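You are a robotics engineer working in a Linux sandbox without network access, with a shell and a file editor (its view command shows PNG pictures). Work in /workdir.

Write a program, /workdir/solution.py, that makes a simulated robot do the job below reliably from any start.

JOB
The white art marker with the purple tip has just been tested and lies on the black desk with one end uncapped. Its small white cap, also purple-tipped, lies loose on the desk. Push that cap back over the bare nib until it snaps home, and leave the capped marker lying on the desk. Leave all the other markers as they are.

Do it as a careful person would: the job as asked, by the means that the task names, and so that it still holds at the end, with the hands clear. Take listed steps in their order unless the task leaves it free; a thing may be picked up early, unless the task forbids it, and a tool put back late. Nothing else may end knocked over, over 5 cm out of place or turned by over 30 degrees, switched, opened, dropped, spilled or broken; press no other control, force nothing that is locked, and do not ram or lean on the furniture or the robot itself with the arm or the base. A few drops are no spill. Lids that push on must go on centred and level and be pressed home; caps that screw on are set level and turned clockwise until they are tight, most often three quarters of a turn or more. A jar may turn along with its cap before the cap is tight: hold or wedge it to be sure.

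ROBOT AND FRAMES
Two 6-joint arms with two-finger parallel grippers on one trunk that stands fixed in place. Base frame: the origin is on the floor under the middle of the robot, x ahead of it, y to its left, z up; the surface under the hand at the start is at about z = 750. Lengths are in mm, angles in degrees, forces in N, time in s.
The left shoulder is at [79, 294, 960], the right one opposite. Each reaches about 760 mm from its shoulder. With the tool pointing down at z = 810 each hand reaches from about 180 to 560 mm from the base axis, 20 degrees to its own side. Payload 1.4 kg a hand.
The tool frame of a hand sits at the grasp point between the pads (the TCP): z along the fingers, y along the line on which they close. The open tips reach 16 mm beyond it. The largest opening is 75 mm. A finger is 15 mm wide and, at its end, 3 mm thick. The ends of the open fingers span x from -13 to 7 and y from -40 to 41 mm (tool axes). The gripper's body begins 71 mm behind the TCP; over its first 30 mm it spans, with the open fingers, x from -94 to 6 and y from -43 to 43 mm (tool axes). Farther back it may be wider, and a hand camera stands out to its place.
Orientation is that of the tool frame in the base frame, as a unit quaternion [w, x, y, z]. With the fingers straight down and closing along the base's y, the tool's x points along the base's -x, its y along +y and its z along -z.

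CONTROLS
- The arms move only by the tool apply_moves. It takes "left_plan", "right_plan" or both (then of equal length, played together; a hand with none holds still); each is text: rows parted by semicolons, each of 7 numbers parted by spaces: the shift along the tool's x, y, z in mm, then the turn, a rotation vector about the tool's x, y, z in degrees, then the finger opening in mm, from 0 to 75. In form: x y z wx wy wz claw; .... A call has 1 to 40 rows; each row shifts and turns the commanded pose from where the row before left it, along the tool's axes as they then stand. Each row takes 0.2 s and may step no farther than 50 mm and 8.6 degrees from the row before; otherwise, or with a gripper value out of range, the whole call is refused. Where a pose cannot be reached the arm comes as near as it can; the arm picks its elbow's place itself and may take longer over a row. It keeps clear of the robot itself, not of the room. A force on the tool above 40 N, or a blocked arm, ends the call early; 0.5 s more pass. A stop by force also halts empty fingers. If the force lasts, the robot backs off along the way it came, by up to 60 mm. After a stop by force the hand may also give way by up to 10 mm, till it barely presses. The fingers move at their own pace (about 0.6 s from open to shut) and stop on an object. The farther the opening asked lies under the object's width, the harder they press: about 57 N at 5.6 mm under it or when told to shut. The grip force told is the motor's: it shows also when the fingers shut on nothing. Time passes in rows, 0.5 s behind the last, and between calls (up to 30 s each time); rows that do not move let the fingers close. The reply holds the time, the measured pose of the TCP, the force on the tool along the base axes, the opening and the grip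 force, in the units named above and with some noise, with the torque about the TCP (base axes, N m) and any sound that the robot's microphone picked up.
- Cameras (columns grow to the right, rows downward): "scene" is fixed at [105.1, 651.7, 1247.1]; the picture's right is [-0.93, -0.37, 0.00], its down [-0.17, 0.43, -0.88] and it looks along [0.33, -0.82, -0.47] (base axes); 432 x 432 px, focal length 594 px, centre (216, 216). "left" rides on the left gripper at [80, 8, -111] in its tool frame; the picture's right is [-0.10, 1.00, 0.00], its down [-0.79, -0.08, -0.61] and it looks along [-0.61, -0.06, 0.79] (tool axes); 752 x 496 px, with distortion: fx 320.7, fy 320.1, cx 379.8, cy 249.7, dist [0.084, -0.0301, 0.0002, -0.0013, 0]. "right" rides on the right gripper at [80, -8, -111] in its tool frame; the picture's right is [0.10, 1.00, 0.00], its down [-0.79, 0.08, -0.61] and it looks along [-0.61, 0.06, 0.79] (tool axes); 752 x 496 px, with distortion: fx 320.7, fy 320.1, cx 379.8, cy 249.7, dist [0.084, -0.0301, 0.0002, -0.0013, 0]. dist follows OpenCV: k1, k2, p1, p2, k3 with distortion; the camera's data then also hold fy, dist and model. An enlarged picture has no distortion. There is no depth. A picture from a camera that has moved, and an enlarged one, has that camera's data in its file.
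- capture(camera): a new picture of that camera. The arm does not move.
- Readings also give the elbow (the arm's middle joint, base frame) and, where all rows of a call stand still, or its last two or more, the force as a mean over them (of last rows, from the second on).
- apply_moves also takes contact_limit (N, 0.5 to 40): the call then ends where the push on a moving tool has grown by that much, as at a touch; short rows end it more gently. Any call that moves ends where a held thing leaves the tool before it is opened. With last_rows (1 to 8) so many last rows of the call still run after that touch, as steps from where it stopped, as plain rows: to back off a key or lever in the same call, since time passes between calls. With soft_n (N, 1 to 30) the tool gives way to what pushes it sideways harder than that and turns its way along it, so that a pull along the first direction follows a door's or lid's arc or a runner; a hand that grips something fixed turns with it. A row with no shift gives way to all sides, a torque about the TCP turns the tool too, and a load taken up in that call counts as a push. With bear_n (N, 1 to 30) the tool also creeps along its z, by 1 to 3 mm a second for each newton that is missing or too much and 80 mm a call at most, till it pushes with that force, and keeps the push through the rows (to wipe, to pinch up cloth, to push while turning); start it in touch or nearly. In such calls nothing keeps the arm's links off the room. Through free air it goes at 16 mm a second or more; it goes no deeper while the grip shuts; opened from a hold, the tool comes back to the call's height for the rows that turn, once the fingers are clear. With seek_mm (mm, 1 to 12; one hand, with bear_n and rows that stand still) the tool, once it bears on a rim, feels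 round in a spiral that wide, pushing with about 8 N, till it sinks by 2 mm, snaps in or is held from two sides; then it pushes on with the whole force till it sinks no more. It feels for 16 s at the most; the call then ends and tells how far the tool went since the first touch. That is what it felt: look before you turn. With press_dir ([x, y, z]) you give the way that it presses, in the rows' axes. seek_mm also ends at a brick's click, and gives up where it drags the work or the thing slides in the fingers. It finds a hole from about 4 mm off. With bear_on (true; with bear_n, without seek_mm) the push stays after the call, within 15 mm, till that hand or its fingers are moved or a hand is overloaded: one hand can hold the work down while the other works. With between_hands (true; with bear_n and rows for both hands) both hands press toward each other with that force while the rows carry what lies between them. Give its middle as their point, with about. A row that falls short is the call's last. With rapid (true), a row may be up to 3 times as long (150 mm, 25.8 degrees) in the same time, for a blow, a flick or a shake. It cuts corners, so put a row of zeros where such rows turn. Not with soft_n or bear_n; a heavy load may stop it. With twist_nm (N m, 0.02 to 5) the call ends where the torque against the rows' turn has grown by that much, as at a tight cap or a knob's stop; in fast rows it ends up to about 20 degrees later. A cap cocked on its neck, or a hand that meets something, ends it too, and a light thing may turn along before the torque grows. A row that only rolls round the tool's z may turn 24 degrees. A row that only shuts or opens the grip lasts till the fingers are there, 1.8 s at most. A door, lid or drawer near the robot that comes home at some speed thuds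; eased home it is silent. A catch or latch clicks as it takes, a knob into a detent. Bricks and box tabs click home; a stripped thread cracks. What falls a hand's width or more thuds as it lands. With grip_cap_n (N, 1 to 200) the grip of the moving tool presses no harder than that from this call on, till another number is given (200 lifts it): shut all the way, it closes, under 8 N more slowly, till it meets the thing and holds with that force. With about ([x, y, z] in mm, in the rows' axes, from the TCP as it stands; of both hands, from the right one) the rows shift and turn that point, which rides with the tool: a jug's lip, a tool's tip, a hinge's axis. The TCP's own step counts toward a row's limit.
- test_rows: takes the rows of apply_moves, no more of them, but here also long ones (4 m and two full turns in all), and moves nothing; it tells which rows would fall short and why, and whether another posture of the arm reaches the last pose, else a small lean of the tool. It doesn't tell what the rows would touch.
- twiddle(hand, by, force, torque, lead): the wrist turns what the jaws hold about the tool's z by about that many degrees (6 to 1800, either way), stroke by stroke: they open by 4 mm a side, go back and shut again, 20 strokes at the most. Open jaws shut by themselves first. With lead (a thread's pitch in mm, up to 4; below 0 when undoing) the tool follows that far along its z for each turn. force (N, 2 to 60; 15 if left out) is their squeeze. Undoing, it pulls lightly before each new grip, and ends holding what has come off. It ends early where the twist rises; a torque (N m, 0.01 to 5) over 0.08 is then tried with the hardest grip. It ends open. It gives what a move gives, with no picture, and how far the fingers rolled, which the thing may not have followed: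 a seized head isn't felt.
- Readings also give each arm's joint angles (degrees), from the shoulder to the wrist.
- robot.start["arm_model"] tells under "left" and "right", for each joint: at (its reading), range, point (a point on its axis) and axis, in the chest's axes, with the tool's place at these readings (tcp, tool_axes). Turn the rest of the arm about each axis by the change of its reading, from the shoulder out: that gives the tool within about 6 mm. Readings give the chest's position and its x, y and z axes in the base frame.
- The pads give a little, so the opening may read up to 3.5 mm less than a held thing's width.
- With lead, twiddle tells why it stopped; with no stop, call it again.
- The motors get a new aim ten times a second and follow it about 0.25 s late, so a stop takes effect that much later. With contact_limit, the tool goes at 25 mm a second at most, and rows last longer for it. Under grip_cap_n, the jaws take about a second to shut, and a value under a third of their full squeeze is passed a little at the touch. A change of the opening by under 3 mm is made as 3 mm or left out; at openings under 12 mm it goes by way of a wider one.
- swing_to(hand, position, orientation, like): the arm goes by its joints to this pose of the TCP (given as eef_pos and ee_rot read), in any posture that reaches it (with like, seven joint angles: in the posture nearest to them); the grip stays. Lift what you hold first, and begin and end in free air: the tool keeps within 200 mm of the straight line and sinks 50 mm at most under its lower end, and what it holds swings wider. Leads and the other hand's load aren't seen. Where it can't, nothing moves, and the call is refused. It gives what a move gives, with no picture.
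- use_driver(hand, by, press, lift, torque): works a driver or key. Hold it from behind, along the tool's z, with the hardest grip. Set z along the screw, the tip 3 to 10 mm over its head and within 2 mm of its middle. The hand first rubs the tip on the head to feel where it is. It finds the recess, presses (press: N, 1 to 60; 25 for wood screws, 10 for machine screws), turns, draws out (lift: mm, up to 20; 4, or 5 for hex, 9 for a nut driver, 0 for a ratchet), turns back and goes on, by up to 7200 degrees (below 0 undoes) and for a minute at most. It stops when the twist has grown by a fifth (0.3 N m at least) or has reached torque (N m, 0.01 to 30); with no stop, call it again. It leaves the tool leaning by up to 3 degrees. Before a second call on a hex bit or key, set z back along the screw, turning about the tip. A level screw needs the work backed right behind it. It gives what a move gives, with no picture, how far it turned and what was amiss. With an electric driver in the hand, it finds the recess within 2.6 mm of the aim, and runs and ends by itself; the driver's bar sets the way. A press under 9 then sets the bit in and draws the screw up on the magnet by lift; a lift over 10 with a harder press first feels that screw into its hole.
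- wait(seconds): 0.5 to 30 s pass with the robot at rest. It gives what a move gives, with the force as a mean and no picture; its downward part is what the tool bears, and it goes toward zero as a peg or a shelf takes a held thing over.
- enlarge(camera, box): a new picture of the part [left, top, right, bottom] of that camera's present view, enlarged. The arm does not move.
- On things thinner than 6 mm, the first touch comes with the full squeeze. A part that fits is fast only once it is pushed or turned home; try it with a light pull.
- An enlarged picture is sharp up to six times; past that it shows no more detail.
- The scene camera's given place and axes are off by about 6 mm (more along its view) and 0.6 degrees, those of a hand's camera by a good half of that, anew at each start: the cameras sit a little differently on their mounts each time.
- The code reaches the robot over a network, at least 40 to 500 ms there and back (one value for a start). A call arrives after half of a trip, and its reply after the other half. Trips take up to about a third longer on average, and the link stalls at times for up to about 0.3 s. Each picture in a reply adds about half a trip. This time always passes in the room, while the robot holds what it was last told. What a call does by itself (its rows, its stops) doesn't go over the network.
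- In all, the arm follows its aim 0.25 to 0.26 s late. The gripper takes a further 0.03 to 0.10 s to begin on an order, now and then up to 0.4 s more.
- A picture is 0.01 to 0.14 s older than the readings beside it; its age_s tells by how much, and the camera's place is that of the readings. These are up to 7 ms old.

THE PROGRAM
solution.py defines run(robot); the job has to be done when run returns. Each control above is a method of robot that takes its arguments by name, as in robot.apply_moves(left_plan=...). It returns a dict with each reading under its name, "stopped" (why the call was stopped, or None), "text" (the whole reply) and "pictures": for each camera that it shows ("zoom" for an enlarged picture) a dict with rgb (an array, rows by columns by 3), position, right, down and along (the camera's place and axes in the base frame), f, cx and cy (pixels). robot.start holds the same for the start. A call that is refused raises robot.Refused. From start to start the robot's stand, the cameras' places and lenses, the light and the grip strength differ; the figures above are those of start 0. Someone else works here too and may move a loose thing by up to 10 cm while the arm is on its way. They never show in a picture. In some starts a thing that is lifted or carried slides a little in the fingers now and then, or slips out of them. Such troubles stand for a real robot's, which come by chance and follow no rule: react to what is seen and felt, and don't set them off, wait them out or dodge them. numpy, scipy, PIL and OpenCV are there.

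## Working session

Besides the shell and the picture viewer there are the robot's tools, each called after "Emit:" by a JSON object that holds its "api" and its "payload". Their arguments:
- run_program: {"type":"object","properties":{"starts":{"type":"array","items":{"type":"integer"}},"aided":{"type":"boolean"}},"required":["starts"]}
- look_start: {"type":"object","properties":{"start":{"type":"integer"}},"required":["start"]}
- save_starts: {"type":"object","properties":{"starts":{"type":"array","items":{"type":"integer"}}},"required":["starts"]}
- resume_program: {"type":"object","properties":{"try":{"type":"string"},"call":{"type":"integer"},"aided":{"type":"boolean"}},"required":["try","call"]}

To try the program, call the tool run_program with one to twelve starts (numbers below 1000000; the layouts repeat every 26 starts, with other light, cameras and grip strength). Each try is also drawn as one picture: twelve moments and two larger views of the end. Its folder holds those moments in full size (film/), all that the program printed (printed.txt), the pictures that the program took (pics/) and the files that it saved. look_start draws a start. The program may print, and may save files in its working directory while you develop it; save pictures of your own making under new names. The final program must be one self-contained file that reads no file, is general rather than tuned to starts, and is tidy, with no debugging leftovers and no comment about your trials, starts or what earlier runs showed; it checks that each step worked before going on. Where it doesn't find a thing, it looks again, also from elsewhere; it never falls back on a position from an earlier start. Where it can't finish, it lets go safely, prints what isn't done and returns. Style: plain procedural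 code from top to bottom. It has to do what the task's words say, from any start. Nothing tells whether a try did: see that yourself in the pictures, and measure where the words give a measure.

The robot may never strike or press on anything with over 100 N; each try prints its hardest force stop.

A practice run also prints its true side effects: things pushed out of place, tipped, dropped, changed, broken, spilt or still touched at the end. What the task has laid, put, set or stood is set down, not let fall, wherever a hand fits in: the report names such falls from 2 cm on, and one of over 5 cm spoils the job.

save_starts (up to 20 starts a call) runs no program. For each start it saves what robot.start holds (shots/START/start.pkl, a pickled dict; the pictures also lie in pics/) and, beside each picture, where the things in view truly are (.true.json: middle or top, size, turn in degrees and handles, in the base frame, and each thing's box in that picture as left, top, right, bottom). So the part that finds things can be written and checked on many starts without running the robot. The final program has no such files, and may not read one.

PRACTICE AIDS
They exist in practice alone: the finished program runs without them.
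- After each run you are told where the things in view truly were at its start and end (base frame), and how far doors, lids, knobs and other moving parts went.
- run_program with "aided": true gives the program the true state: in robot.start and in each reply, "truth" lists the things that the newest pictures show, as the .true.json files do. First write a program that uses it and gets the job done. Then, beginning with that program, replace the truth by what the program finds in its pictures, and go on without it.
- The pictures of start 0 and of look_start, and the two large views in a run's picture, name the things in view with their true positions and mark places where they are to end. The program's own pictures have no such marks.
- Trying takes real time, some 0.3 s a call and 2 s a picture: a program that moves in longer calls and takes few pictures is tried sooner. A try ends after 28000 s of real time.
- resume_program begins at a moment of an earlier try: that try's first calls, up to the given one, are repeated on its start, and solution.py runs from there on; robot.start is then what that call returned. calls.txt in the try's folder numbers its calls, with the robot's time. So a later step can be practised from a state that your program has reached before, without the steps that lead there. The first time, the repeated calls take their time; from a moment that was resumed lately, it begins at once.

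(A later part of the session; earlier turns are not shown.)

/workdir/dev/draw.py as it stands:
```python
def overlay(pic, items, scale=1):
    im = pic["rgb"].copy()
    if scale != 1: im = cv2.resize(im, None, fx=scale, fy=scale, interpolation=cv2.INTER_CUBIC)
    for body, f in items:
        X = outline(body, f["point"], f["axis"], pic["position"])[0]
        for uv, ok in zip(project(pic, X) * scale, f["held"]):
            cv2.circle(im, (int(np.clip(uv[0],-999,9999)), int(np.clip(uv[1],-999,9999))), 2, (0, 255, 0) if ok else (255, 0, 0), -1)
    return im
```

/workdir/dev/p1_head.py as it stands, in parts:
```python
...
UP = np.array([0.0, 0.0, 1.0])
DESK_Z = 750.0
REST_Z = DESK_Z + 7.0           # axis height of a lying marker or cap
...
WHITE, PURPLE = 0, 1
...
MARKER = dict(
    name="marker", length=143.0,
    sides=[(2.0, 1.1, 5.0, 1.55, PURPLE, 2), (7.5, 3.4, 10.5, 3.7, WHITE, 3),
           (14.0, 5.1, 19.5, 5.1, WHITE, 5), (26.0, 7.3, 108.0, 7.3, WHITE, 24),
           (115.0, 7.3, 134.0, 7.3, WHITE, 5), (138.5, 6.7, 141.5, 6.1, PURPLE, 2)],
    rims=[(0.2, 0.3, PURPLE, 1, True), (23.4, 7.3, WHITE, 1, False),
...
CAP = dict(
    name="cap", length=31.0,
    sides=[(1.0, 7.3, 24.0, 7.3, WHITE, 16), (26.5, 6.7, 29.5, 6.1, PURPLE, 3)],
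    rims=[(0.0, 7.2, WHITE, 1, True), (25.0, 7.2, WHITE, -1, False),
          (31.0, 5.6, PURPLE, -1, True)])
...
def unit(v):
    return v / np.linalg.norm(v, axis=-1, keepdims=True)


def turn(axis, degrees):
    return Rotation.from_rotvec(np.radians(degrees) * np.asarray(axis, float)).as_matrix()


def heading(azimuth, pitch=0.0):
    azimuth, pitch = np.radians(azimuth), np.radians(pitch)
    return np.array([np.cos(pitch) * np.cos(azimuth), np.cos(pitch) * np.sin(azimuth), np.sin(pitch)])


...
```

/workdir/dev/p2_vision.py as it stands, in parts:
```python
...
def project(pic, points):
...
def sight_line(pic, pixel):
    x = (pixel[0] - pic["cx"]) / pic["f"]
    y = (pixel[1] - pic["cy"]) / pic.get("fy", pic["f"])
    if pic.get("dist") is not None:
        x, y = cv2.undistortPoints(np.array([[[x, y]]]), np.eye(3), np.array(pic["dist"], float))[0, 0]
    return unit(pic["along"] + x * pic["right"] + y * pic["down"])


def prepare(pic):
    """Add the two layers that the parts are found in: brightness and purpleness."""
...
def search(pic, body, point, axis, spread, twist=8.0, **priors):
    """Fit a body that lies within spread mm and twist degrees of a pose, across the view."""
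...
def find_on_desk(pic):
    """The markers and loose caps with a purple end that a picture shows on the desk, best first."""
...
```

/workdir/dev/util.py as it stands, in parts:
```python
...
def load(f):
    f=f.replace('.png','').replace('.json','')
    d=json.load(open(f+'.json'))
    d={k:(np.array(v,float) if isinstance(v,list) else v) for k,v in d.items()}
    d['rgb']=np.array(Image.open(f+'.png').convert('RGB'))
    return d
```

```bash
cd /workdir; cat > dev/p3_arm.py <<'E'
# ---------------------------------------------------------------- arms

JOINT_LOW = np.array([-148, -88, 2, -88, 2, -118.0])
JOINT_HIGH = np.array([173, 118, 175, 88, 178, 118.0])
JOINT_STIFFNESS = np.array([80, 80, 80, 10, 10, 10.0])      # N m per radian
JOINT_PLAY = np.array([0.3, 0.55, 0.4, 0.5, 0.4, 0.35])     # how far friction holds a joint back
UPPER_ARM, FOREARM, ELBOW_BEND, WRIST_LINK = 264.0, 252.2, 13.75, 74.0
WRIST = np.array([-44.0, 0.0, -166.4])                      # in the tool frame
HAND_HULL = np.array(
    [(x, y, z) for x in (-94, 6) for y in (-50, 50) for z in (-71, -101)]
    + [(100, y, z) for y in (-25, 25) for z in (-95, -135)]
    + [(-44 + 45 * np.cos(t), 55 * np.sin(t), z) for t in np.arange(8) * np.pi / 4 for z in (-150, -240)])
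STAND_X, STAND_BOTTOM, STAND_TOP = 182.0, 845.0, 895.0      # the plate that carries the arms
SHUT, AJAR, OPEN = 0.0, 38.0, 75.0


class Setback(Exception):
    """A step did not work; the job goes on from whatever the hands then hold."""


def read_pose(reply, name):
    w, x, y, z = reply[name + "_ee_rot"]
    return np.array(reply[name + "_eef_pos"], float), Rotation.from_quat([x, y, z, w]).as_matrix()


def camera_axes(pic):
    return Rotation.from_matrix(np.c_[pic["right"], pic["down"], pic["along"]]).as_matrix()


def new_hand(robot, name):
    start = robot.start
    position, rotation = read_pose(start, name)
    pic = start["pictures"][name]
    base = np.array(start["arm_model"][name]["point"][0]) + start["chest position"]
    return dict(
        robot=robot, name=name, sign=1 if name == "right" else -1,
        shoulder=np.array([base[0], base[1], start["chest position"][2]]),
        pose=(position, rotation), command=(position, rotation), claw=OPEN, opening=OPEN,
        lag=np.array([-JOINT_PLAY, JOINT_PLAY]), held=None,
        lens=pic, mount=rotation.T @ (pic["position"] - position),
        mount_axes=rotation.T @ camera_axes(pic), mount_error=np.zeros(3))


def joints_for(hand, position, rotation):
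    sign, z = hand["sign"], rotation[:, 2]
    wrist = position + rotation @ WRIST - hand["shoulder"]
    yaw = np.degrees(np.arctan2(wrist[1], wrist[0]))
    ahead, normal = heading(yaw), heading(yaw + 90)
    link = unit(z - (z @ normal) * normal)
    span = wrist - WRIST_LINK * link - 20 * ahead
    reach = np.linalg.norm(span)
    elbow = np.arccos(np.clip((UPPER_ARM ** 2 + FOREARM ** 2 - reach ** 2) / (2 * UPPER_ARM * FOREARM), -1, 1))
    rise = np.arctan2(span[2], span @ ahead) + np.arcsin(FOREARM * np.sin(elbow) / reach)
    q2, q3 = 90 - np.degrees(rise), 180 - np.degrees(elbow) + ELBOW_BEND
    pitch = np.degrees(np.arctan2(-link[2], link @ ahead))
    zero = np.cross(normal, link)
    roll = np.degrees(np.arctan2(np.cross(zero, rotation[:, 0]) @ z, zero @ rotation[:, 0]))
    return np.array([sign * yaw, q2, q3, pitch + 90 - q2 - q3,
                     90 - sign * np.degrees(np.arcsin(z @ normal)), sign * roll])


def pose_for(hand, q):
    sign = hand["sign"]
    yaw = sign * q[0]
    normal, link = heading(yaw + 90), heading(yaw, 90 - q[1] - q[2] - q[3])
    wrist = (hand["shoulder"] + 20 * heading(yaw) + UPPER_ARM * heading(yaw, 90 - q[1])
             + FOREARM * heading(yaw, 90 - q[1] - q[2] + ELBOW_BEND) + WRIST_LINK * link)
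    swing = np.radians(sign * (90 - q[4]))
    z = np.cos(swing) * link + np.sin(swing) * normal
    x = turn(z, sign * q[5]) @ np.cross(normal, link)
    rotation = np.c_[x, np.cross(z, x), z]
    return wrist - rotation @ WRIST, rotation


def joint_room(hand, position, rotation):
    q = joints_for(hand, position, rotation)
    return min((q - JOINT_LOW).min(), (JOINT_HIGH - q).min(), q[2] - ELBOW_BEND - 15)


def clearance(position, rotation):
    """How far the hand's body and camera are from the desk and from the robot's stand."""
    x, _, z = (position + HAND_HULL @ rotation.T).T
    return min(z.min() - DESK_Z, np.max([x - STAND_X, z - STAND_TOP, STAND_BOTTOM - z], 0).min())


def row_between(a, b, claw):
    return [*(a[1].T @ (b[0] - a[0])), *Rotation.from_matrix(a[1].T @ b[1]).as_rotvec(degrees=True), claw]


def send(moves, **options):
    """Play commanded joint paths, given as (hand, path) pairs of equal length."""
    plans = {}
    for hand, path in moves:
        poses = [hand["command"]] + [pose_for(hand, np.clip(q, JOINT_LOW + 1, JOINT_HIGH - 1)) for q in path]
        rows = [row_between(a, b, hand["claw"]) for a, b in zip(poses, poses[1:])]
        plans[hand["name"] + "_plan"] = "; ".join(" ".join("%.4f" % v for v in row) for row in rows)
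    reply = moves[0][0]["robot"].apply_moves(**plans, **options)
    for hand, path in moves:
        hand["pose"] = read_pose(reply, hand["name"])
        hand["opening"] = reply[hand["name"] + "_opening"]
        hand["command"] = pose_for(hand, np.clip(path[-1], JOINT_LOW + 1, JOINT_HIGH - 1))
        if reply["stopped"]:
            hand["command"] = hand["pose"]
    dbg_reply(reply, moves)  #D
    if reply["stopped"]:
        raise Setback("the move was stopped: %s" % reply["stopped"])
    return reply


def led_path(hand, path):
    """The commands for a joint path: each joint is led by as much as friction holds it back."""
    here = joints_for(hand, *hand["pose"])
    lead = np.clip(joints_for(hand, *hand["command"]) - here, *hand["lag"])
    commands = []
    for q in path:
        moving = np.abs(q - here) > 0.03
        lead = np.where(moving, np.where(q > here, hand["lag"][1], hand["lag"][0]), lead)
        here = np.where(moving, q, here)
        commands.append(q + lead)
    return commands


def follow(*moves, learn=True):
    """Move hands along joint paths, and learn from where they come to rest how far they lag."""
    count = max(len(path) for _, path in moves)
    moves = [(hand, [joints_for(hand, *hand["pose"])] + path + path[-1:] * (count - len(path)))
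             for hand, path in moves]
    commands = [(hand, led_path(hand, path[1:])) for hand, path in moves]
    for first in range(0, count, 40):
        reply = send([(hand, path[first:first + 40]) for hand, path in commands])
    for hand, path in moves if learn else ():
        now = joints_for(hand, *hand["pose"])
        lead = joints_for(hand, *hand["command"]) - now
        for j in range(6):
            travel = now[j] - path[max(0, count - 4)][j] if count > 6 else now[j] - path[0][j]
            way = int(lead[j] > hand["lag"][:, j].mean())
            if abs(travel) > 0.06 and (travel > 0) == way:
                hand["lag"][way, j] = np.clip(lead[j], -3, 3)
        hand["lag"] = np.array([np.minimum(hand["lag"][0], lead), np.maximum(hand["lag"][1], lead)]).clip(-3, 3)
    return reply


def eased(count):
    t = np.arange(1, count + 1) / count
    return t * t * (3 - 2 * t)


def line_to(hand, position, rotation, pace=25.0):
    """A joint path on which the tool goes straight, by at most pace mm a row."""
    start, first = hand["pose"]
    spin = Rotation.from_matrix(rotation @ first.T).as_rotvec()
    count = 1 + int(1.5 * max(np.linalg.norm(position - start) / pace, np.degrees(np.linalg.norm(spin)) / 5))
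    return [joints_for(hand, start + t * (position - start), Rotation.from_rotvec(t * spin).as_matrix() @ first)
            for t in eased(count)]


def arc_to(hand, position, rotation, lowest):
    """A joint path for a far move: the wrist turns the way that its joints allow."""
    first, last = joints_for(hand, *hand["pose"]), joints_for(hand, position, rotation)
    start = hand["pose"][0]
    count = 2 + int(1.5 * max(np.linalg.norm(position - start) / 30, np.linalg.norm((last - first)[3:]) / 5.5,
                              np.abs(last - first).max() / 5))
    path = []
    for t in eased(count):
        place, attitude = start + t * (position - start), pose_for(hand, first + t * (last - first))[1]
        place[2] = max(place[2], min(lowest, start[2] + 400 * t, position[2] + 400 * (1 - t)))
        path.append(joints_for(hand, place, attitude))
    return path


def go(hand, position, rotation, pace=25.0, learn=True):
    return follow((hand, line_to(hand, position, rotation, pace)), learn=learn)


def travel(hand, position, rotation, lowest=0.0):
    return follow((hand, arc_to(hand, position, rotation, lowest)))


def go_exactly(hand, position, rotation, pace=25.0, tolerance=0.7):
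    for _ in range(3):
        go(hand, position, rotation, pace)
        miss = row_between(hand["pose"], (position, rotation), 0)
        if np.linalg.norm(miss[:3]) < tolerance and np.linalg.norm(miss[3:]) < tolerance:
            break


def set_claw(hand, claw):
    hand["claw"] = claw
    return send([(hand, [joints_for(hand, *hand["command"])] * 3)])


def grip_axes(way, camera_side, lean):
    """The tool's attitude when a part points along way, lean degrees from the fingers' direction
    toward the camera, and the camera sits on camera_side of the part's axis."""
    camera_side = unit(camera_side - (camera_side @ way) * way)
    return np.c_[camera_side, np.cross(way, camera_side), way] @ turn([0, 1, 0], -lean)


# ---------------------------------------------------------------- hand cameras

FINGERTIP = np.array([5.5, 1.65, 16.0])     # the corner that a camera sees, y from the pad's face


def camera_now(hand):
    position, rotation = hand["pose"]
    right, down, along = (rotation @ hand["mount_axes"]).T
    return dict(hand["lens"], position=position + rotation @ (hand["mount"] + hand["mount_error"]),
                right=right, down=down, along=along)


def take_picture(hand, points=None, margin=0.0):
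    """A picture, enlarged around the points if given. It also tells where the tool was."""
    if points is None:
        pic = hand["robot"].capture(camera=hand["name"])["pictures"][hand["name"]]
    else:
        lens = camera_now(hand)
        size = np.array(lens["rgb"].shape[1::-1])
        pixels = project(lens, np.array(points))
        pad = margin * lens["f"] / np.linalg.norm(np.array(points) - lens["position"], axis=1)[:, None]
        low = np.clip((pixels - pad).min(0), 0, size - 40)
        high = np.clip((pixels + pad).max(0), low + 40, size)
        box = [int(v) for v in (*low, *high)]
        pic = hand["robot"].enlarge(camera=hand["name"], box=box)["pictures"]["zoom"]
    rotation = camera_axes(pic) @ hand["mount_axes"].T
    tool = (pic["position"] - rotation @ hand["mount"], rotation)
    return prepare(dict(pic, position=pic["position"] + rotation @ hand["mount_error"], tool=tool))


def fingertip_pixels(pic):
    """The tips of the two fingers where they stand dark before a light background, or None."""
    grey = cv2.GaussianBlur(pic["layers"][WHITE], (0, 0), 1.0).clip(0, 255).astype(np.uint8)
    level, light = cv2.threshold(grey, 0, 1, cv2.THRESH_OTSU)
    _, labels, stats, _ = cv2.connectedComponentsWithStats(1 - light)
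    height, width = grey.shape
    fingers = [i for i, (x, y, w, h, area) in enumerate(stats)
               if i and y > 3 and y + h == height and h > 50 and w < width / 2]
    if len(fingers) != 2:
        return None
    tips = []
    for i in sorted(fingers, key=lambda i: stats[i, cv2.CC_STAT_LEFT]):
        rows, columns = np.nonzero(labels == i)
        end = rows < rows.min() + pic["f"] / 135
        tips.append([columns[end].mean() + 0.5, rows.min() + 0.5])
    return np.array(tips)


def calibrate_camera(hand):
    """Find where the camera really sits on the hand, from the open fingertips in its picture."""
    for pitch, azimuth in ((25, 0), (10, 15), (35, -20), (5, -10)):
        place = np.array([470.0, -230.0 * hand["sign"], 930.0])
        travel(hand, place, grip_axes(heading(azimuth, -pitch), -UP, 0))
        corners = FINGERTIP + [0, hand["opening"] / 2, 0]
        corners = corners * np.array([[1, -1, 1], [1, 1, 1]])
        pic = take_picture(hand, hand["pose"][0] + corners @ hand["pose"][1].T, 22.0)
        pixels = fingertip_pixels(pic)
        if pixels is None:
            continue
        position, rotation = pic["tool"]
        across = [np.eye(3) - np.outer(ray, ray) for ray in (sight_line(pic, p) @ rotation for p in pixels)]
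        eye = np.linalg.solve(sum(across), sum(a @ c for a, c in zip(across, corners)))
        print("calib", hand["name"], eye - hand["mount"], [np.linalg.norm(a @ (eye - c)) for a, c in zip(across, corners)])  #D
        if np.linalg.norm(eye - hand["mount"]) < 25 and np.linalg.norm(across[0] @ (eye - corners[0])) < 1.5:
            hand["mount_error"] = eye - hand["mount"]
            return
    print("The %s camera could not be checked against its fingers." % hand["name"])


E
cat > dev/p4_task.py <<'E'
# ---------------------------------------------------------------- picking up and laying down

LYING_GRIP = {"marker": (90.0, 47.0), "cap": (60.0, 14.0)}      # lean, and s of the fingertips
STANDING_LEAN = 25.0
JOINT_PLACE = np.array([370.0, 205.0, 815.0])
JOINT_AXIS = heading(-78, 17)
CAMERA_ROLL = {"left": 22.0, "right": -62.0}


def rest_pose(hand):
    return np.array([340.0, -290.0 * hand["sign"], 900.0]), grip_axes(-UP, heading(180), 0)


def is_standing(found):
    return found["axis"][2] < -0.7


def ends_of(body, found):
    return [found["point"], found["point"] - body["length"] * found["axis"]]


def survey(hand, body):
    """Look over the desk for a part, from one place after another."""
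    side = -hand["sign"]
    for x, y, azimuth in ((370, 70 + 80 * side, 180 - 20 * side), (330, 100 + 150 * side, 180 - 10 * side),
                          (400, 60 - 60 * side, 180 - 30 * side), (450, 60, 180), (300, 60, 180)):
        travel(hand, np.array([x, y, 915.0]), grip_axes(-UP, heading(azimuth), 0), lowest=860)
        pic = take_picture(hand)
        finds = find_on_desk(pic)[body["name"]]
        dbg_pic("survey", pic, [(body, f) for f in finds])  #D
        for rough in finds:
            found = look_closely(hand, body, rough, 6.0)
            if found:
                return found
    raise Setback("the %s was not found" % body["name"])


def look_closely(hand, body, expected, spread):
    """Find a part on the desk again in an enlarged picture; None if it is not where expected."""
    pic = take_picture(hand, ends_of(body, expected), spread + 14)
    found = search(pic, body, expected["point"], expected["axis"], spread, tilt_sd=4.0)
    dbg_pic("close", pic, [(body, found)])  #D
    return found if found["support"] > 0.55 else None


def look_again(hand, body, expected, spread):
    found = look_closely(hand, body, expected, spread)
    if found is None:
        raise Setback("the %s is no longer where it was seen" % body["name"])
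    return found


def grasp_pose(body, found, style):
    """Where the tool must be to take a part. A style is (way, camera side, lean, s), where way is
    1 if the working end is to point toward the camera and -1 if away from it."""
    way, camera_side, lean, s = style
    if is_standing(found):
        rotation = grip_axes(-UP, camera_side, lean)
        return found["point"] - s * found["axis"] - rotation @ [2.5, 0, 16], rotation
    rotation = grip_axes(way * unit(found["axis"] * [1, 1, 0]), camera_side, lean)
    return found["point"] - s * found["axis"] - 6.5 * UP - rotation @ [-0.5, 0, 16], rotation


def ease_of(hand, position, rotation):
    """The least room, in degrees or mm, that the hand has at a pose and above it."""
    return min(min(joint_room(hand, position + h * UP, rotation), clearance(position + h * UP, rotation))
               for h in (0, 35, 70))


def grasp(hand, body, found, style):
    """Close in on a part by sight, shut the fingers and check that it is between them."""
    position, rotation = grasp_pose(body, found, style)
    hand["claw"] = AJAR
    travel(hand, position + 55 * UP, rotation, lowest=850)
    found = look_again(hand, body, found, 24.0)
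    position, rotation = grasp_pose(body, found, style)
    go(hand, position + 27 * UP, rotation)
    for height, tolerance in ((8, None), (0, 1.2), (0, 1.5), (0, 2.5)) if is_standing(found) else ((0, None),):
        found = look_again(hand, body, found, 6.0)
        position, rotation = grasp_pose(body, found, style)
        print("   grasp miss", row_between(hand["pose"], (position, rotation), 0))  #D
        if tolerance and np.linalg.norm(position - hand["pose"][0]) < tolerance:
            break
        go(hand, position + height * UP, rotation, pace=10.0, learn=is_standing(found))
    if not is_standing(found):
        found = look_again(hand, body, found, 6.0)
        print("   grasp miss", row_between(hand["pose"], grasp_pose(body, found, style), 0))  #D
    set_claw(hand, SHUT)
    if not 9 < hand["opening"] < 18:
        raise Setback("the fingers missed the %s" % body["name"])
    position, rotation = hand["pose"]
    point, axis = rotation.T @ (found["point"] - position), rotation.T @ found["axis"]
    hand["held"] = dict(body=body, point=point * [1, 0, 1], axis=unit(axis * [1, 0, 1]))
    go(hand, position + 20 * UP, rotation, pace=10.0)
    look_in_hand(hand)


def held_pose(hand, tool=None):
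    position, rotation = tool or hand["pose"]
    return dict(point=position + rotation @ hand["held"]["point"], axis=rotation @ hand["held"]["axis"])


def keep_held_pose(hand, pic, found):
    position, rotation = pic["tool"]
    hand["held"].update(point=rotation.T @ (found["point"] - position), axis=rotation.T @ found["axis"])
    print("   held", hand["name"], hand["held"]["point"], hand["held"]["axis"], "lean %.1f" % np.degrees(np.arctan2(*hand["held"]["axis"][[0, 2]])), "support %.2f" % found["support"])  #D


def look_in_hand(hand):
    """See how the part sits in the fingers."""
    body = hand["held"]["body"]
    pic = take_picture(hand, ends_of(body, held_pose(hand)), 20.0)
    expected = held_pose(hand, pic["tool"])
    found = search(pic, body, expected["point"], expected["axis"], 6.0, 4.0, depth_sd=4.0)
    dbg_pic("inhand", pic, [(body, found)])  #D
    if found["support"] < 0.3:
        raise Setback("the %s does not sit in the fingers as expected" % body["name"])
    keep_held_pose(hand, pic, found)


def tool_pose_for(hand, point, axis, camera_side):
    """The tool pose that puts the held part's point and axis there."""
    held = hand["held"]
    own = grip_axes(held["axis"], np.cross([0, 1, 0], held["axis"]) * np.sign(held["axis"][0] + 0.5), 0)
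    rotation = grip_axes(axis, camera_side, 0) @ own.T
    return point - rotation @ held["point"], rotation


def lay_down(hand, middle, axis):
    """Carry the held part to a place on the desk, set it down lying and let go."""
    body = hand["held"]["body"]
    position, rotation = tool_pose_for(hand, middle + axis * body["length"] / 2, axis, UP)
    travel(hand, position + 22 * UP, rotation)
    look_in_hand(hand)
    position, rotation = tool_pose_for(hand, middle + axis * body["length"] / 2, axis, UP)
    for depth in range(-8, 25, 4):
        go(hand, position - depth * UP, rotation, pace=8.0, learn=False)
        print("   down", depth, hand["pose"][0][2] - position[2] + depth)  #D
        if hand["pose"][0][2] - (position[2] - depth) > 3.5:
            break
    else:
        raise Setback("the desk was not felt under the %s" % body["name"])
    lying = held_pose(hand)
    go(hand, *hand["pose"], learn=False)
    hand["held"] = None
    set_claw(hand, AJAR)
    go(hand, hand["pose"][0] + 45 * UP, rotation, pace=15.0)
    return lying


def fetch(hand, body):
    """Take a part with its working end toward the hand's camera. If the wrist cannot turn that
    far, take it the other way round first and lay it down turned."""
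    found = survey(hand, body)
    if is_standing(found):
        styles = [(1, heading(a), STANDING_LEAN, 11.0) for a in range(0, 360, 15)]
        style = max(styles, key=lambda style: ease_of(hand, *grasp_pose(body, found, style)))
    else:
        style = (1, UP, *LYING_GRIP[body["name"]])
        if ease_of(hand, *grasp_pose(body, found, style)) < 8:
            grasp(hand, body, found, (-1, UP, 90.0, body["length"] / 2))
            found = lay_down(hand, np.array([360.0, 230.0, REST_Z]), heading(-100))
    grasp(hand, body, found, style)


# ---------------------------------------------------------------- joining

def camera_side(hand):
    sideways = unit(np.cross(UP, JOINT_AXIS))
    roll = np.radians(CAMERA_ROLL[hand["name"]])
    return np.cos(roll) * np.cross(JOINT_AXIS, sideways) + np.sin(roll) * sideways


def part_of(body, first, last):
    """The stretch of a body between two values of s."""
    sides = [side for side in body["sides"] if side[0] >= first and side[2] <= last]
    return dict(body, sides=sides, rims=[rim for rim in body["rims"] if first <= rim[0] <= last])


def view_joint(hand, gap, spread):
    """The marker and the cap in one hand's picture, the cap's mouth about gap mm before the nib."""
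    own = held_pose(hand)
    reach = (-45, 45) if hand["name"] == "left" else (-30, 110 + gap)
    pic = take_picture(hand, [own["point"] + k * own["axis"] for k in reach], 12.0 + spread)
    own = held_pose(hand, pic["tool"])
    marker_body = part_of(MARKER, 1 - gap if gap < 0 else 0, 200)
    bodies = (marker_body, CAP) if hand["name"] == "left" else (CAP, marker_body)
    mine = search(pic, bodies[0], own["point"], own["axis"], 2.0, 2.0, depth_sd=3.0, tilt_sd=3.0)
    other = search(pic, bodies[1], mine["point"] + gap * mine["axis"], -mine["axis"], spread)
    dbg_pic("joint", pic, [(bodies[0], mine), (bodies[1], other)])  #D
    keep_held_pose(hand, pic, mine)
    return (mine, other) if hand["name"] == "left" else (other, mine)


def misalignment(views):
    """From (marker, cap) pairs, the first by the right camera: the mouth's offset from the nib and
    the cap's tilt from the marker's axis. A view counts across its line of sight only."""
    axis = views[0][0]["axis"]
    offset_weight, offset_sum, tilt_weight, tilt_sum = np.zeros((3, 3)), 0, np.zeros((3, 3)), 0
    for marker, cap in views:
        spin = Rotation.align_vectors([axis], [marker["axis"]])[0].as_matrix()
        ray = spin @ unit(cap["point"] - cap["eye"])
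        across = unit(np.cross(axis, ray))
        weight = 0.85 * np.outer(across, across) + 0.15 * np.eye(3) - 0.147 * np.outer(ray, ray)
        offset_weight += weight
        offset_sum += weight @ spin @ (cap["point"] - marker["point"])
        weight = np.outer(across, across) + 0.01 * np.eye(3)
        tilt_weight += weight
        tilt_sum += weight @ spin @ (-cap["axis"] - marker["axis"])
    return axis, np.linalg.solve(offset_weight, offset_sum), np.linalg.solve(tilt_weight, tilt_sum)


def steer_cap(right, axis, offset, tilt, gap, pace=8.0):
    """Move the cap so that its mouth is on the marker's axis, gap mm before the nib."""
    position, rotation = right["pose"]
    mouth = held_pose(right)["point"]
    spin = Rotation.from_rotvec(np.cross(tilt, axis)).as_matrix()
    go_exactly(right, mouth + gap * axis - offset + spin @ (position - mouth), spin @ rotation, pace, 0.5)


def report(tag, axis, offset, tilt):  #D
    print(tag, "gap %.2f" % (offset @ axis), "lat", offset - (offset @ axis) * axis, "tilt", np.degrees(tilt))  #D
def join(left, right):
    travel(left, *tool_pose_for(left, JOINT_PLACE, JOINT_AXIS, camera_side(left)))
    travel(right, *tool_pose_for(right, JOINT_PLACE + 90 * JOINT_AXIS, -JOINT_AXIS, camera_side(right)), lowest=830)
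    go(right, *tool_pose_for(right, JOINT_PLACE + 40 * JOINT_AXIS, -JOINT_AXIS, camera_side(right)))
    axis, offset, tilt = misalignment([view_joint(right, 40, 34.0)])
    report("far", axis, offset, tilt)  #D
    steer_cap(right, axis, offset, tilt, 14)
    gap = 14
    for goal in (5, 3, 3, -4, -9, -15, -18):
        axis, offset, tilt = misalignment([view_joint(right, gap, 8.0 if gap > 10 else 3.0), view_joint(left, gap, 8.0 if gap > 10 else 3.0)])
        report("near", axis, offset, tilt)  #D
        steer_cap(right, axis, offset, tilt, goal)
        gap = goal
    axis, offset, tilt = misalignment([view_joint(right, gap, 3.0), view_joint(left, gap, 3.0)])
    report("in", axis, offset, tilt)  #D
    press(left, right, axis)
    axis, offset, tilt = misalignment([view_joint(right, -21, 4.0), view_joint(left, -21, 4.0)])
    report("after", axis, offset, tilt)  #D


def joint_give(hand, q, point, force):
    """How far each joint's command must lead for the hand to exert a force at a point."""
    position, rotation = pose_for(hand, q)
    local = rotation.T @ (point - position)
    torques = []
    for nudge in np.eye(6) * 0.01:
        moved, turned = pose_for(hand, q + nudge)
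        torques.append(force @ (moved + turned @ local - point) / np.radians(0.01) / 1000)
    return np.degrees(np.array(torques) / JOINT_STIFFNESS)


def press(left, right, axis):
    hands = (left, right)
    rest = [joints_for(h, *h["command"]) for h in hands]
    now = [joints_for(h, *h["pose"]) for h in hands]
    poses = [h["pose"] for h in hands]
    ways = (held_pose(left)["axis"], -axis)
    give = [joint_give(h, q, held_pose(h)["point"], way) for h, q, way in zip(hands, now, ways)]
    print("give", give)  #D
    force = 0.0
    for goal in (5, 10, 15, 20, 25, 30):
        forces = np.linspace(force, goal, 4)[1:]
        reply = send([(h, [q + f * g for f in forces] + [q + goal * g] * 2) for h, q, g in zip(hands, rest, give)])
        force = goal
        for h, p, way, q in zip(hands, poses, ways, now):  #D
            d = h["pose"][0] - p[0]  #D
            print("  F", goal, h["name"], "axial %.1f" % (d @ way), d - (d @ way) * way, np.array(row_between(p, h["pose"], 0)[3:6]), joints_for(h, *h["pose"]) - q, "meanF", reply.get(h["name"] + "_mean force"))  #D
        report("  press", *misalignment([view_joint(right, -20, 4.0), view_joint(left, -20, 4.0)]))  #D
        if "click" in reply["text"]:
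            break
    send([(h, [q + f * g for f in np.linspace(force, 0, 12)[1:]]) for h, q, g in zip(hands, rest, give)])


def run(robot):
    left, right = new_hand(robot, "left"), new_hand(robot, "right")
    for hand in (left, right):
        calibrate_camera(hand)
    travel(right, *rest_pose(right))
    fetch(left, MARKER)
    fetch(right, CAP)
    join(left, right)
    right["held"] = None
    set_claw(right, AJAR)
    go(right, right["pose"][0] + 60 * JOINT_AXIS, right["pose"][1])
    travel(right, *rest_pose(right))
    lay_down(left, np.array([360.0, 200.0, REST_Z]), heading(-100))
    travel(left, *rest_pose(left))
E
cat > dev/p0_dbg.py <<'E'
np.set_printoptions(precision=2, suppress=True, linewidth=200, legacy="1.25")
DBG = dict(n=0, t=0.0)
KNOWN = ("clock", "left_", "right_", "chest", "left joints", "right joints")
def dbg_reply(reply, moves):
    DBG["t"] = reply["clock"]
    extra = [l for l in reply["text"].split("\n") if not l.startswith(KNOWN)]
    for hand, path in moves:
        n = hand["name"]
        goal = pose_for(hand, path[-1])
        print("t=%.1f %s rows %d at %s cmd-off %s op %.1f/%.0f F %s" % (reply["clock"], n, len(path), hand["pose"][0], goal[0] - hand["pose"][0], reply[n + "_opening"], reply[n + "_grasp_force"], reply[n + "_wrist_force"]))
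    if extra or reply["stopped"]:
        print("   !!", reply["stopped"], extra)
    if reply.get("truth"):
        print("   truth", [(t["name"][:6], t["centre"], t.get("yaw"), t.get("tilt")) for t in reply["truth"] if "purple" in t["name"] or "fine" in t["name"]])
def dbg_pic(tag, pic, items):
    DBG["n"] += 1
    im = overlay(pic, items)
    cv2.putText(im, "%d %s t=%.0f " % (DBG["n"], tag, DBG["t"]) + " ".join("%.2f" % f["support"] for _, f in items), (5, 490), 0, 0.9, (255, 255, 0), 2)
    cv2.imwrite("ov_%03d_%s.jpg" % (DBG["n"], tag), im[..., ::-1])
    print("   pic", DBG["n"], tag, [(b["name"], "%.2f" % f["support"], np.round(f["point"], 1).tolist(), np.round(f["axis"], 2).tolist()) for b, f in items])
E
cat > dev/build.sh <<'E'
cd /workdir
if [ "$1" = final ]; then cat dev/p1_head.py dev/p2_vision.py dev/p3_arm.py dev/p4_task.py | grep -v '#D$' > solution.py
else cat dev/p1_head.py dev/p2_vision.py dev/draw.py dev/p0_dbg.py dev/p3_arm.py dev/p4_task.py > solution.py; fi
python3 -c "import ast;ast.parse(open('/workdir/solution.py').read())"
E
bash dev/build.sh; cat > /tmp/t.py <<'E'
import pickle
exec(open('/workdir/solution.py').read())
class R: start=pickle.load(open('/workdir/shots/0/start.pkl','rb'))
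for n in ('left','right'):
    h=new_hand(R,n); q=joints_for(h,*h['pose']); print(q,R.start[n+'_joint angles'],row_between(h['pose'],pose_for(h,q),0))
    q2=q+[10,10,5,-30,25,40]; print(joints_for(h,*pose_for(h,q2))-q2)
    print(grip_axes(-UP,heading(180),0), grip_axes(heading(0,-25),-UP,0))
    for a in ((75,90,100) if n=='left' else (10,25,45,60,75,90)):
        d=np.array([np.sin(np.radians(a)),0,np.cos(np.radians(a))])
        h['held']=dict(axis=d,point=np.array([0,0,10.])+d*(47 if n=='left' else 14))
        for gap in ((0,) if n=='left' else (90,-22)):
            p=tool_pose_for(h,JOINT_PLACE+gap*JOINT_AXIS,JOINT_AXIS*(1 if n=='left' else -1),camera_side(h))
            print(n,a,gap,joints_for(h,*p),joint_room(h,*p),clearance(*p))
E
python3 /tmp/t.py
```

```text
[16.4  14.16 98.39 67.27 89.81 16.29] [16.4, 14.1, 0.0, 98.4, 67.3, 89.8, 16.3] [-2.845564474785202e-16, -2.887594246512253e-14, -1.1357195786137754e-13, -2.9700830364245393e-16, 2.2977888263509097e-15, -2.1346565531808573e-15, 0]
[0. 0. 0. 0. 0. 0.]
[[-1.  0.  0.]
 [ 0.  1.  0.]
 [ 0.  0. -1.]] [[-0.42  0.    0.91]
 [ 0.    1.    0.  ]
 [-0.91  0.   -0.42]]
left 75 0 [-14.49  41.42 106.29  58.45  60.45  80.09] 29.546770703692346 48.47204981591881
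left 90 0 [ -8.31  37.36 104.71  59.83  72.86  87.03] 28.172100590604714 77.68398300087972
left 100 0 [ -3.72  36.14 102.9   61.74  81.2   91.46] 26.25553934558225 95.59581041640547
[46.56 22.02 78.36 79.05 90.26 46.56] [46.6, 21.9, 0.0, 78.6, 78.9, 90.2, 46.5] [-1.5631486873602877e-18, -7.815907567413611e-14, -3.126297374720575e-16, 2.1566322625879288e-14, 1.6619902638957417e-14, 1.4336588422151777e-14, 0]
[ 0. -0.  0.  0.  0.  0.]
[[-1.  0.  0.]
 [ 0.  1.  0.]
 [ 0.  0. -1.]] [[-0.42  0.    0.91]
 [ 0.    1.    0.  ]
 [-0.91  0.   -0.42]]
right 10 90 [ 32.25  50.34 102.23 -24.17  36.09  82.23] 34.08809001124868 46.03691490341873
right 10 -22 [ 43.97  63.21  86.48 -28.98  45.77  92.37] 25.631858954388193 13.291283974472208
right 25 90 [ 35.48  42.29 114.06 -31.96  53.62  86.46] 31.541712416251087 63.387102728039736
right 25 -22 [ 47.67  55.47  97.79 -32.85  63.94  94.09] 23.910201205005762 30.64147179909321
right 45 90 [ 42.75  34.53 123.63 -35.96  79.72  91.06] 26.939382947650785 50.30191117754049
right 45 -22 [ 54.73  49.04 105.01 -32.43  89.9   97.41] 20.591079298439823 28.03329403761444
right 60 90 [ 49.79  31.79 125.59 -34.4  100.64  94.89] 23.114858674023736 39.090256355211096
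right 60 -22 [ 60.77  47.62 104.18 -27.15 109.77 101.21] 16.79090349301643 16.821639215285046
right 75 90 [ 56.95  32.31 122.59 -28.26 121.41 100.05] 17.948581375784343 38.61258267878395
right 75 -22 [ 66.42  49.6   97.43 -16.22 128.81 107.29] 10.707977419921448 5.866951749837426
right 90 90 [ 63.01  36.21 114.13 -15.33 140.59 108.6 ] 9.398996537233202 29.070300341910865
right 90 -22 [ 70.92  55.8   82.93   4.28 145.8  118.58] -0.5754366225666843 -3.67533058703566
```

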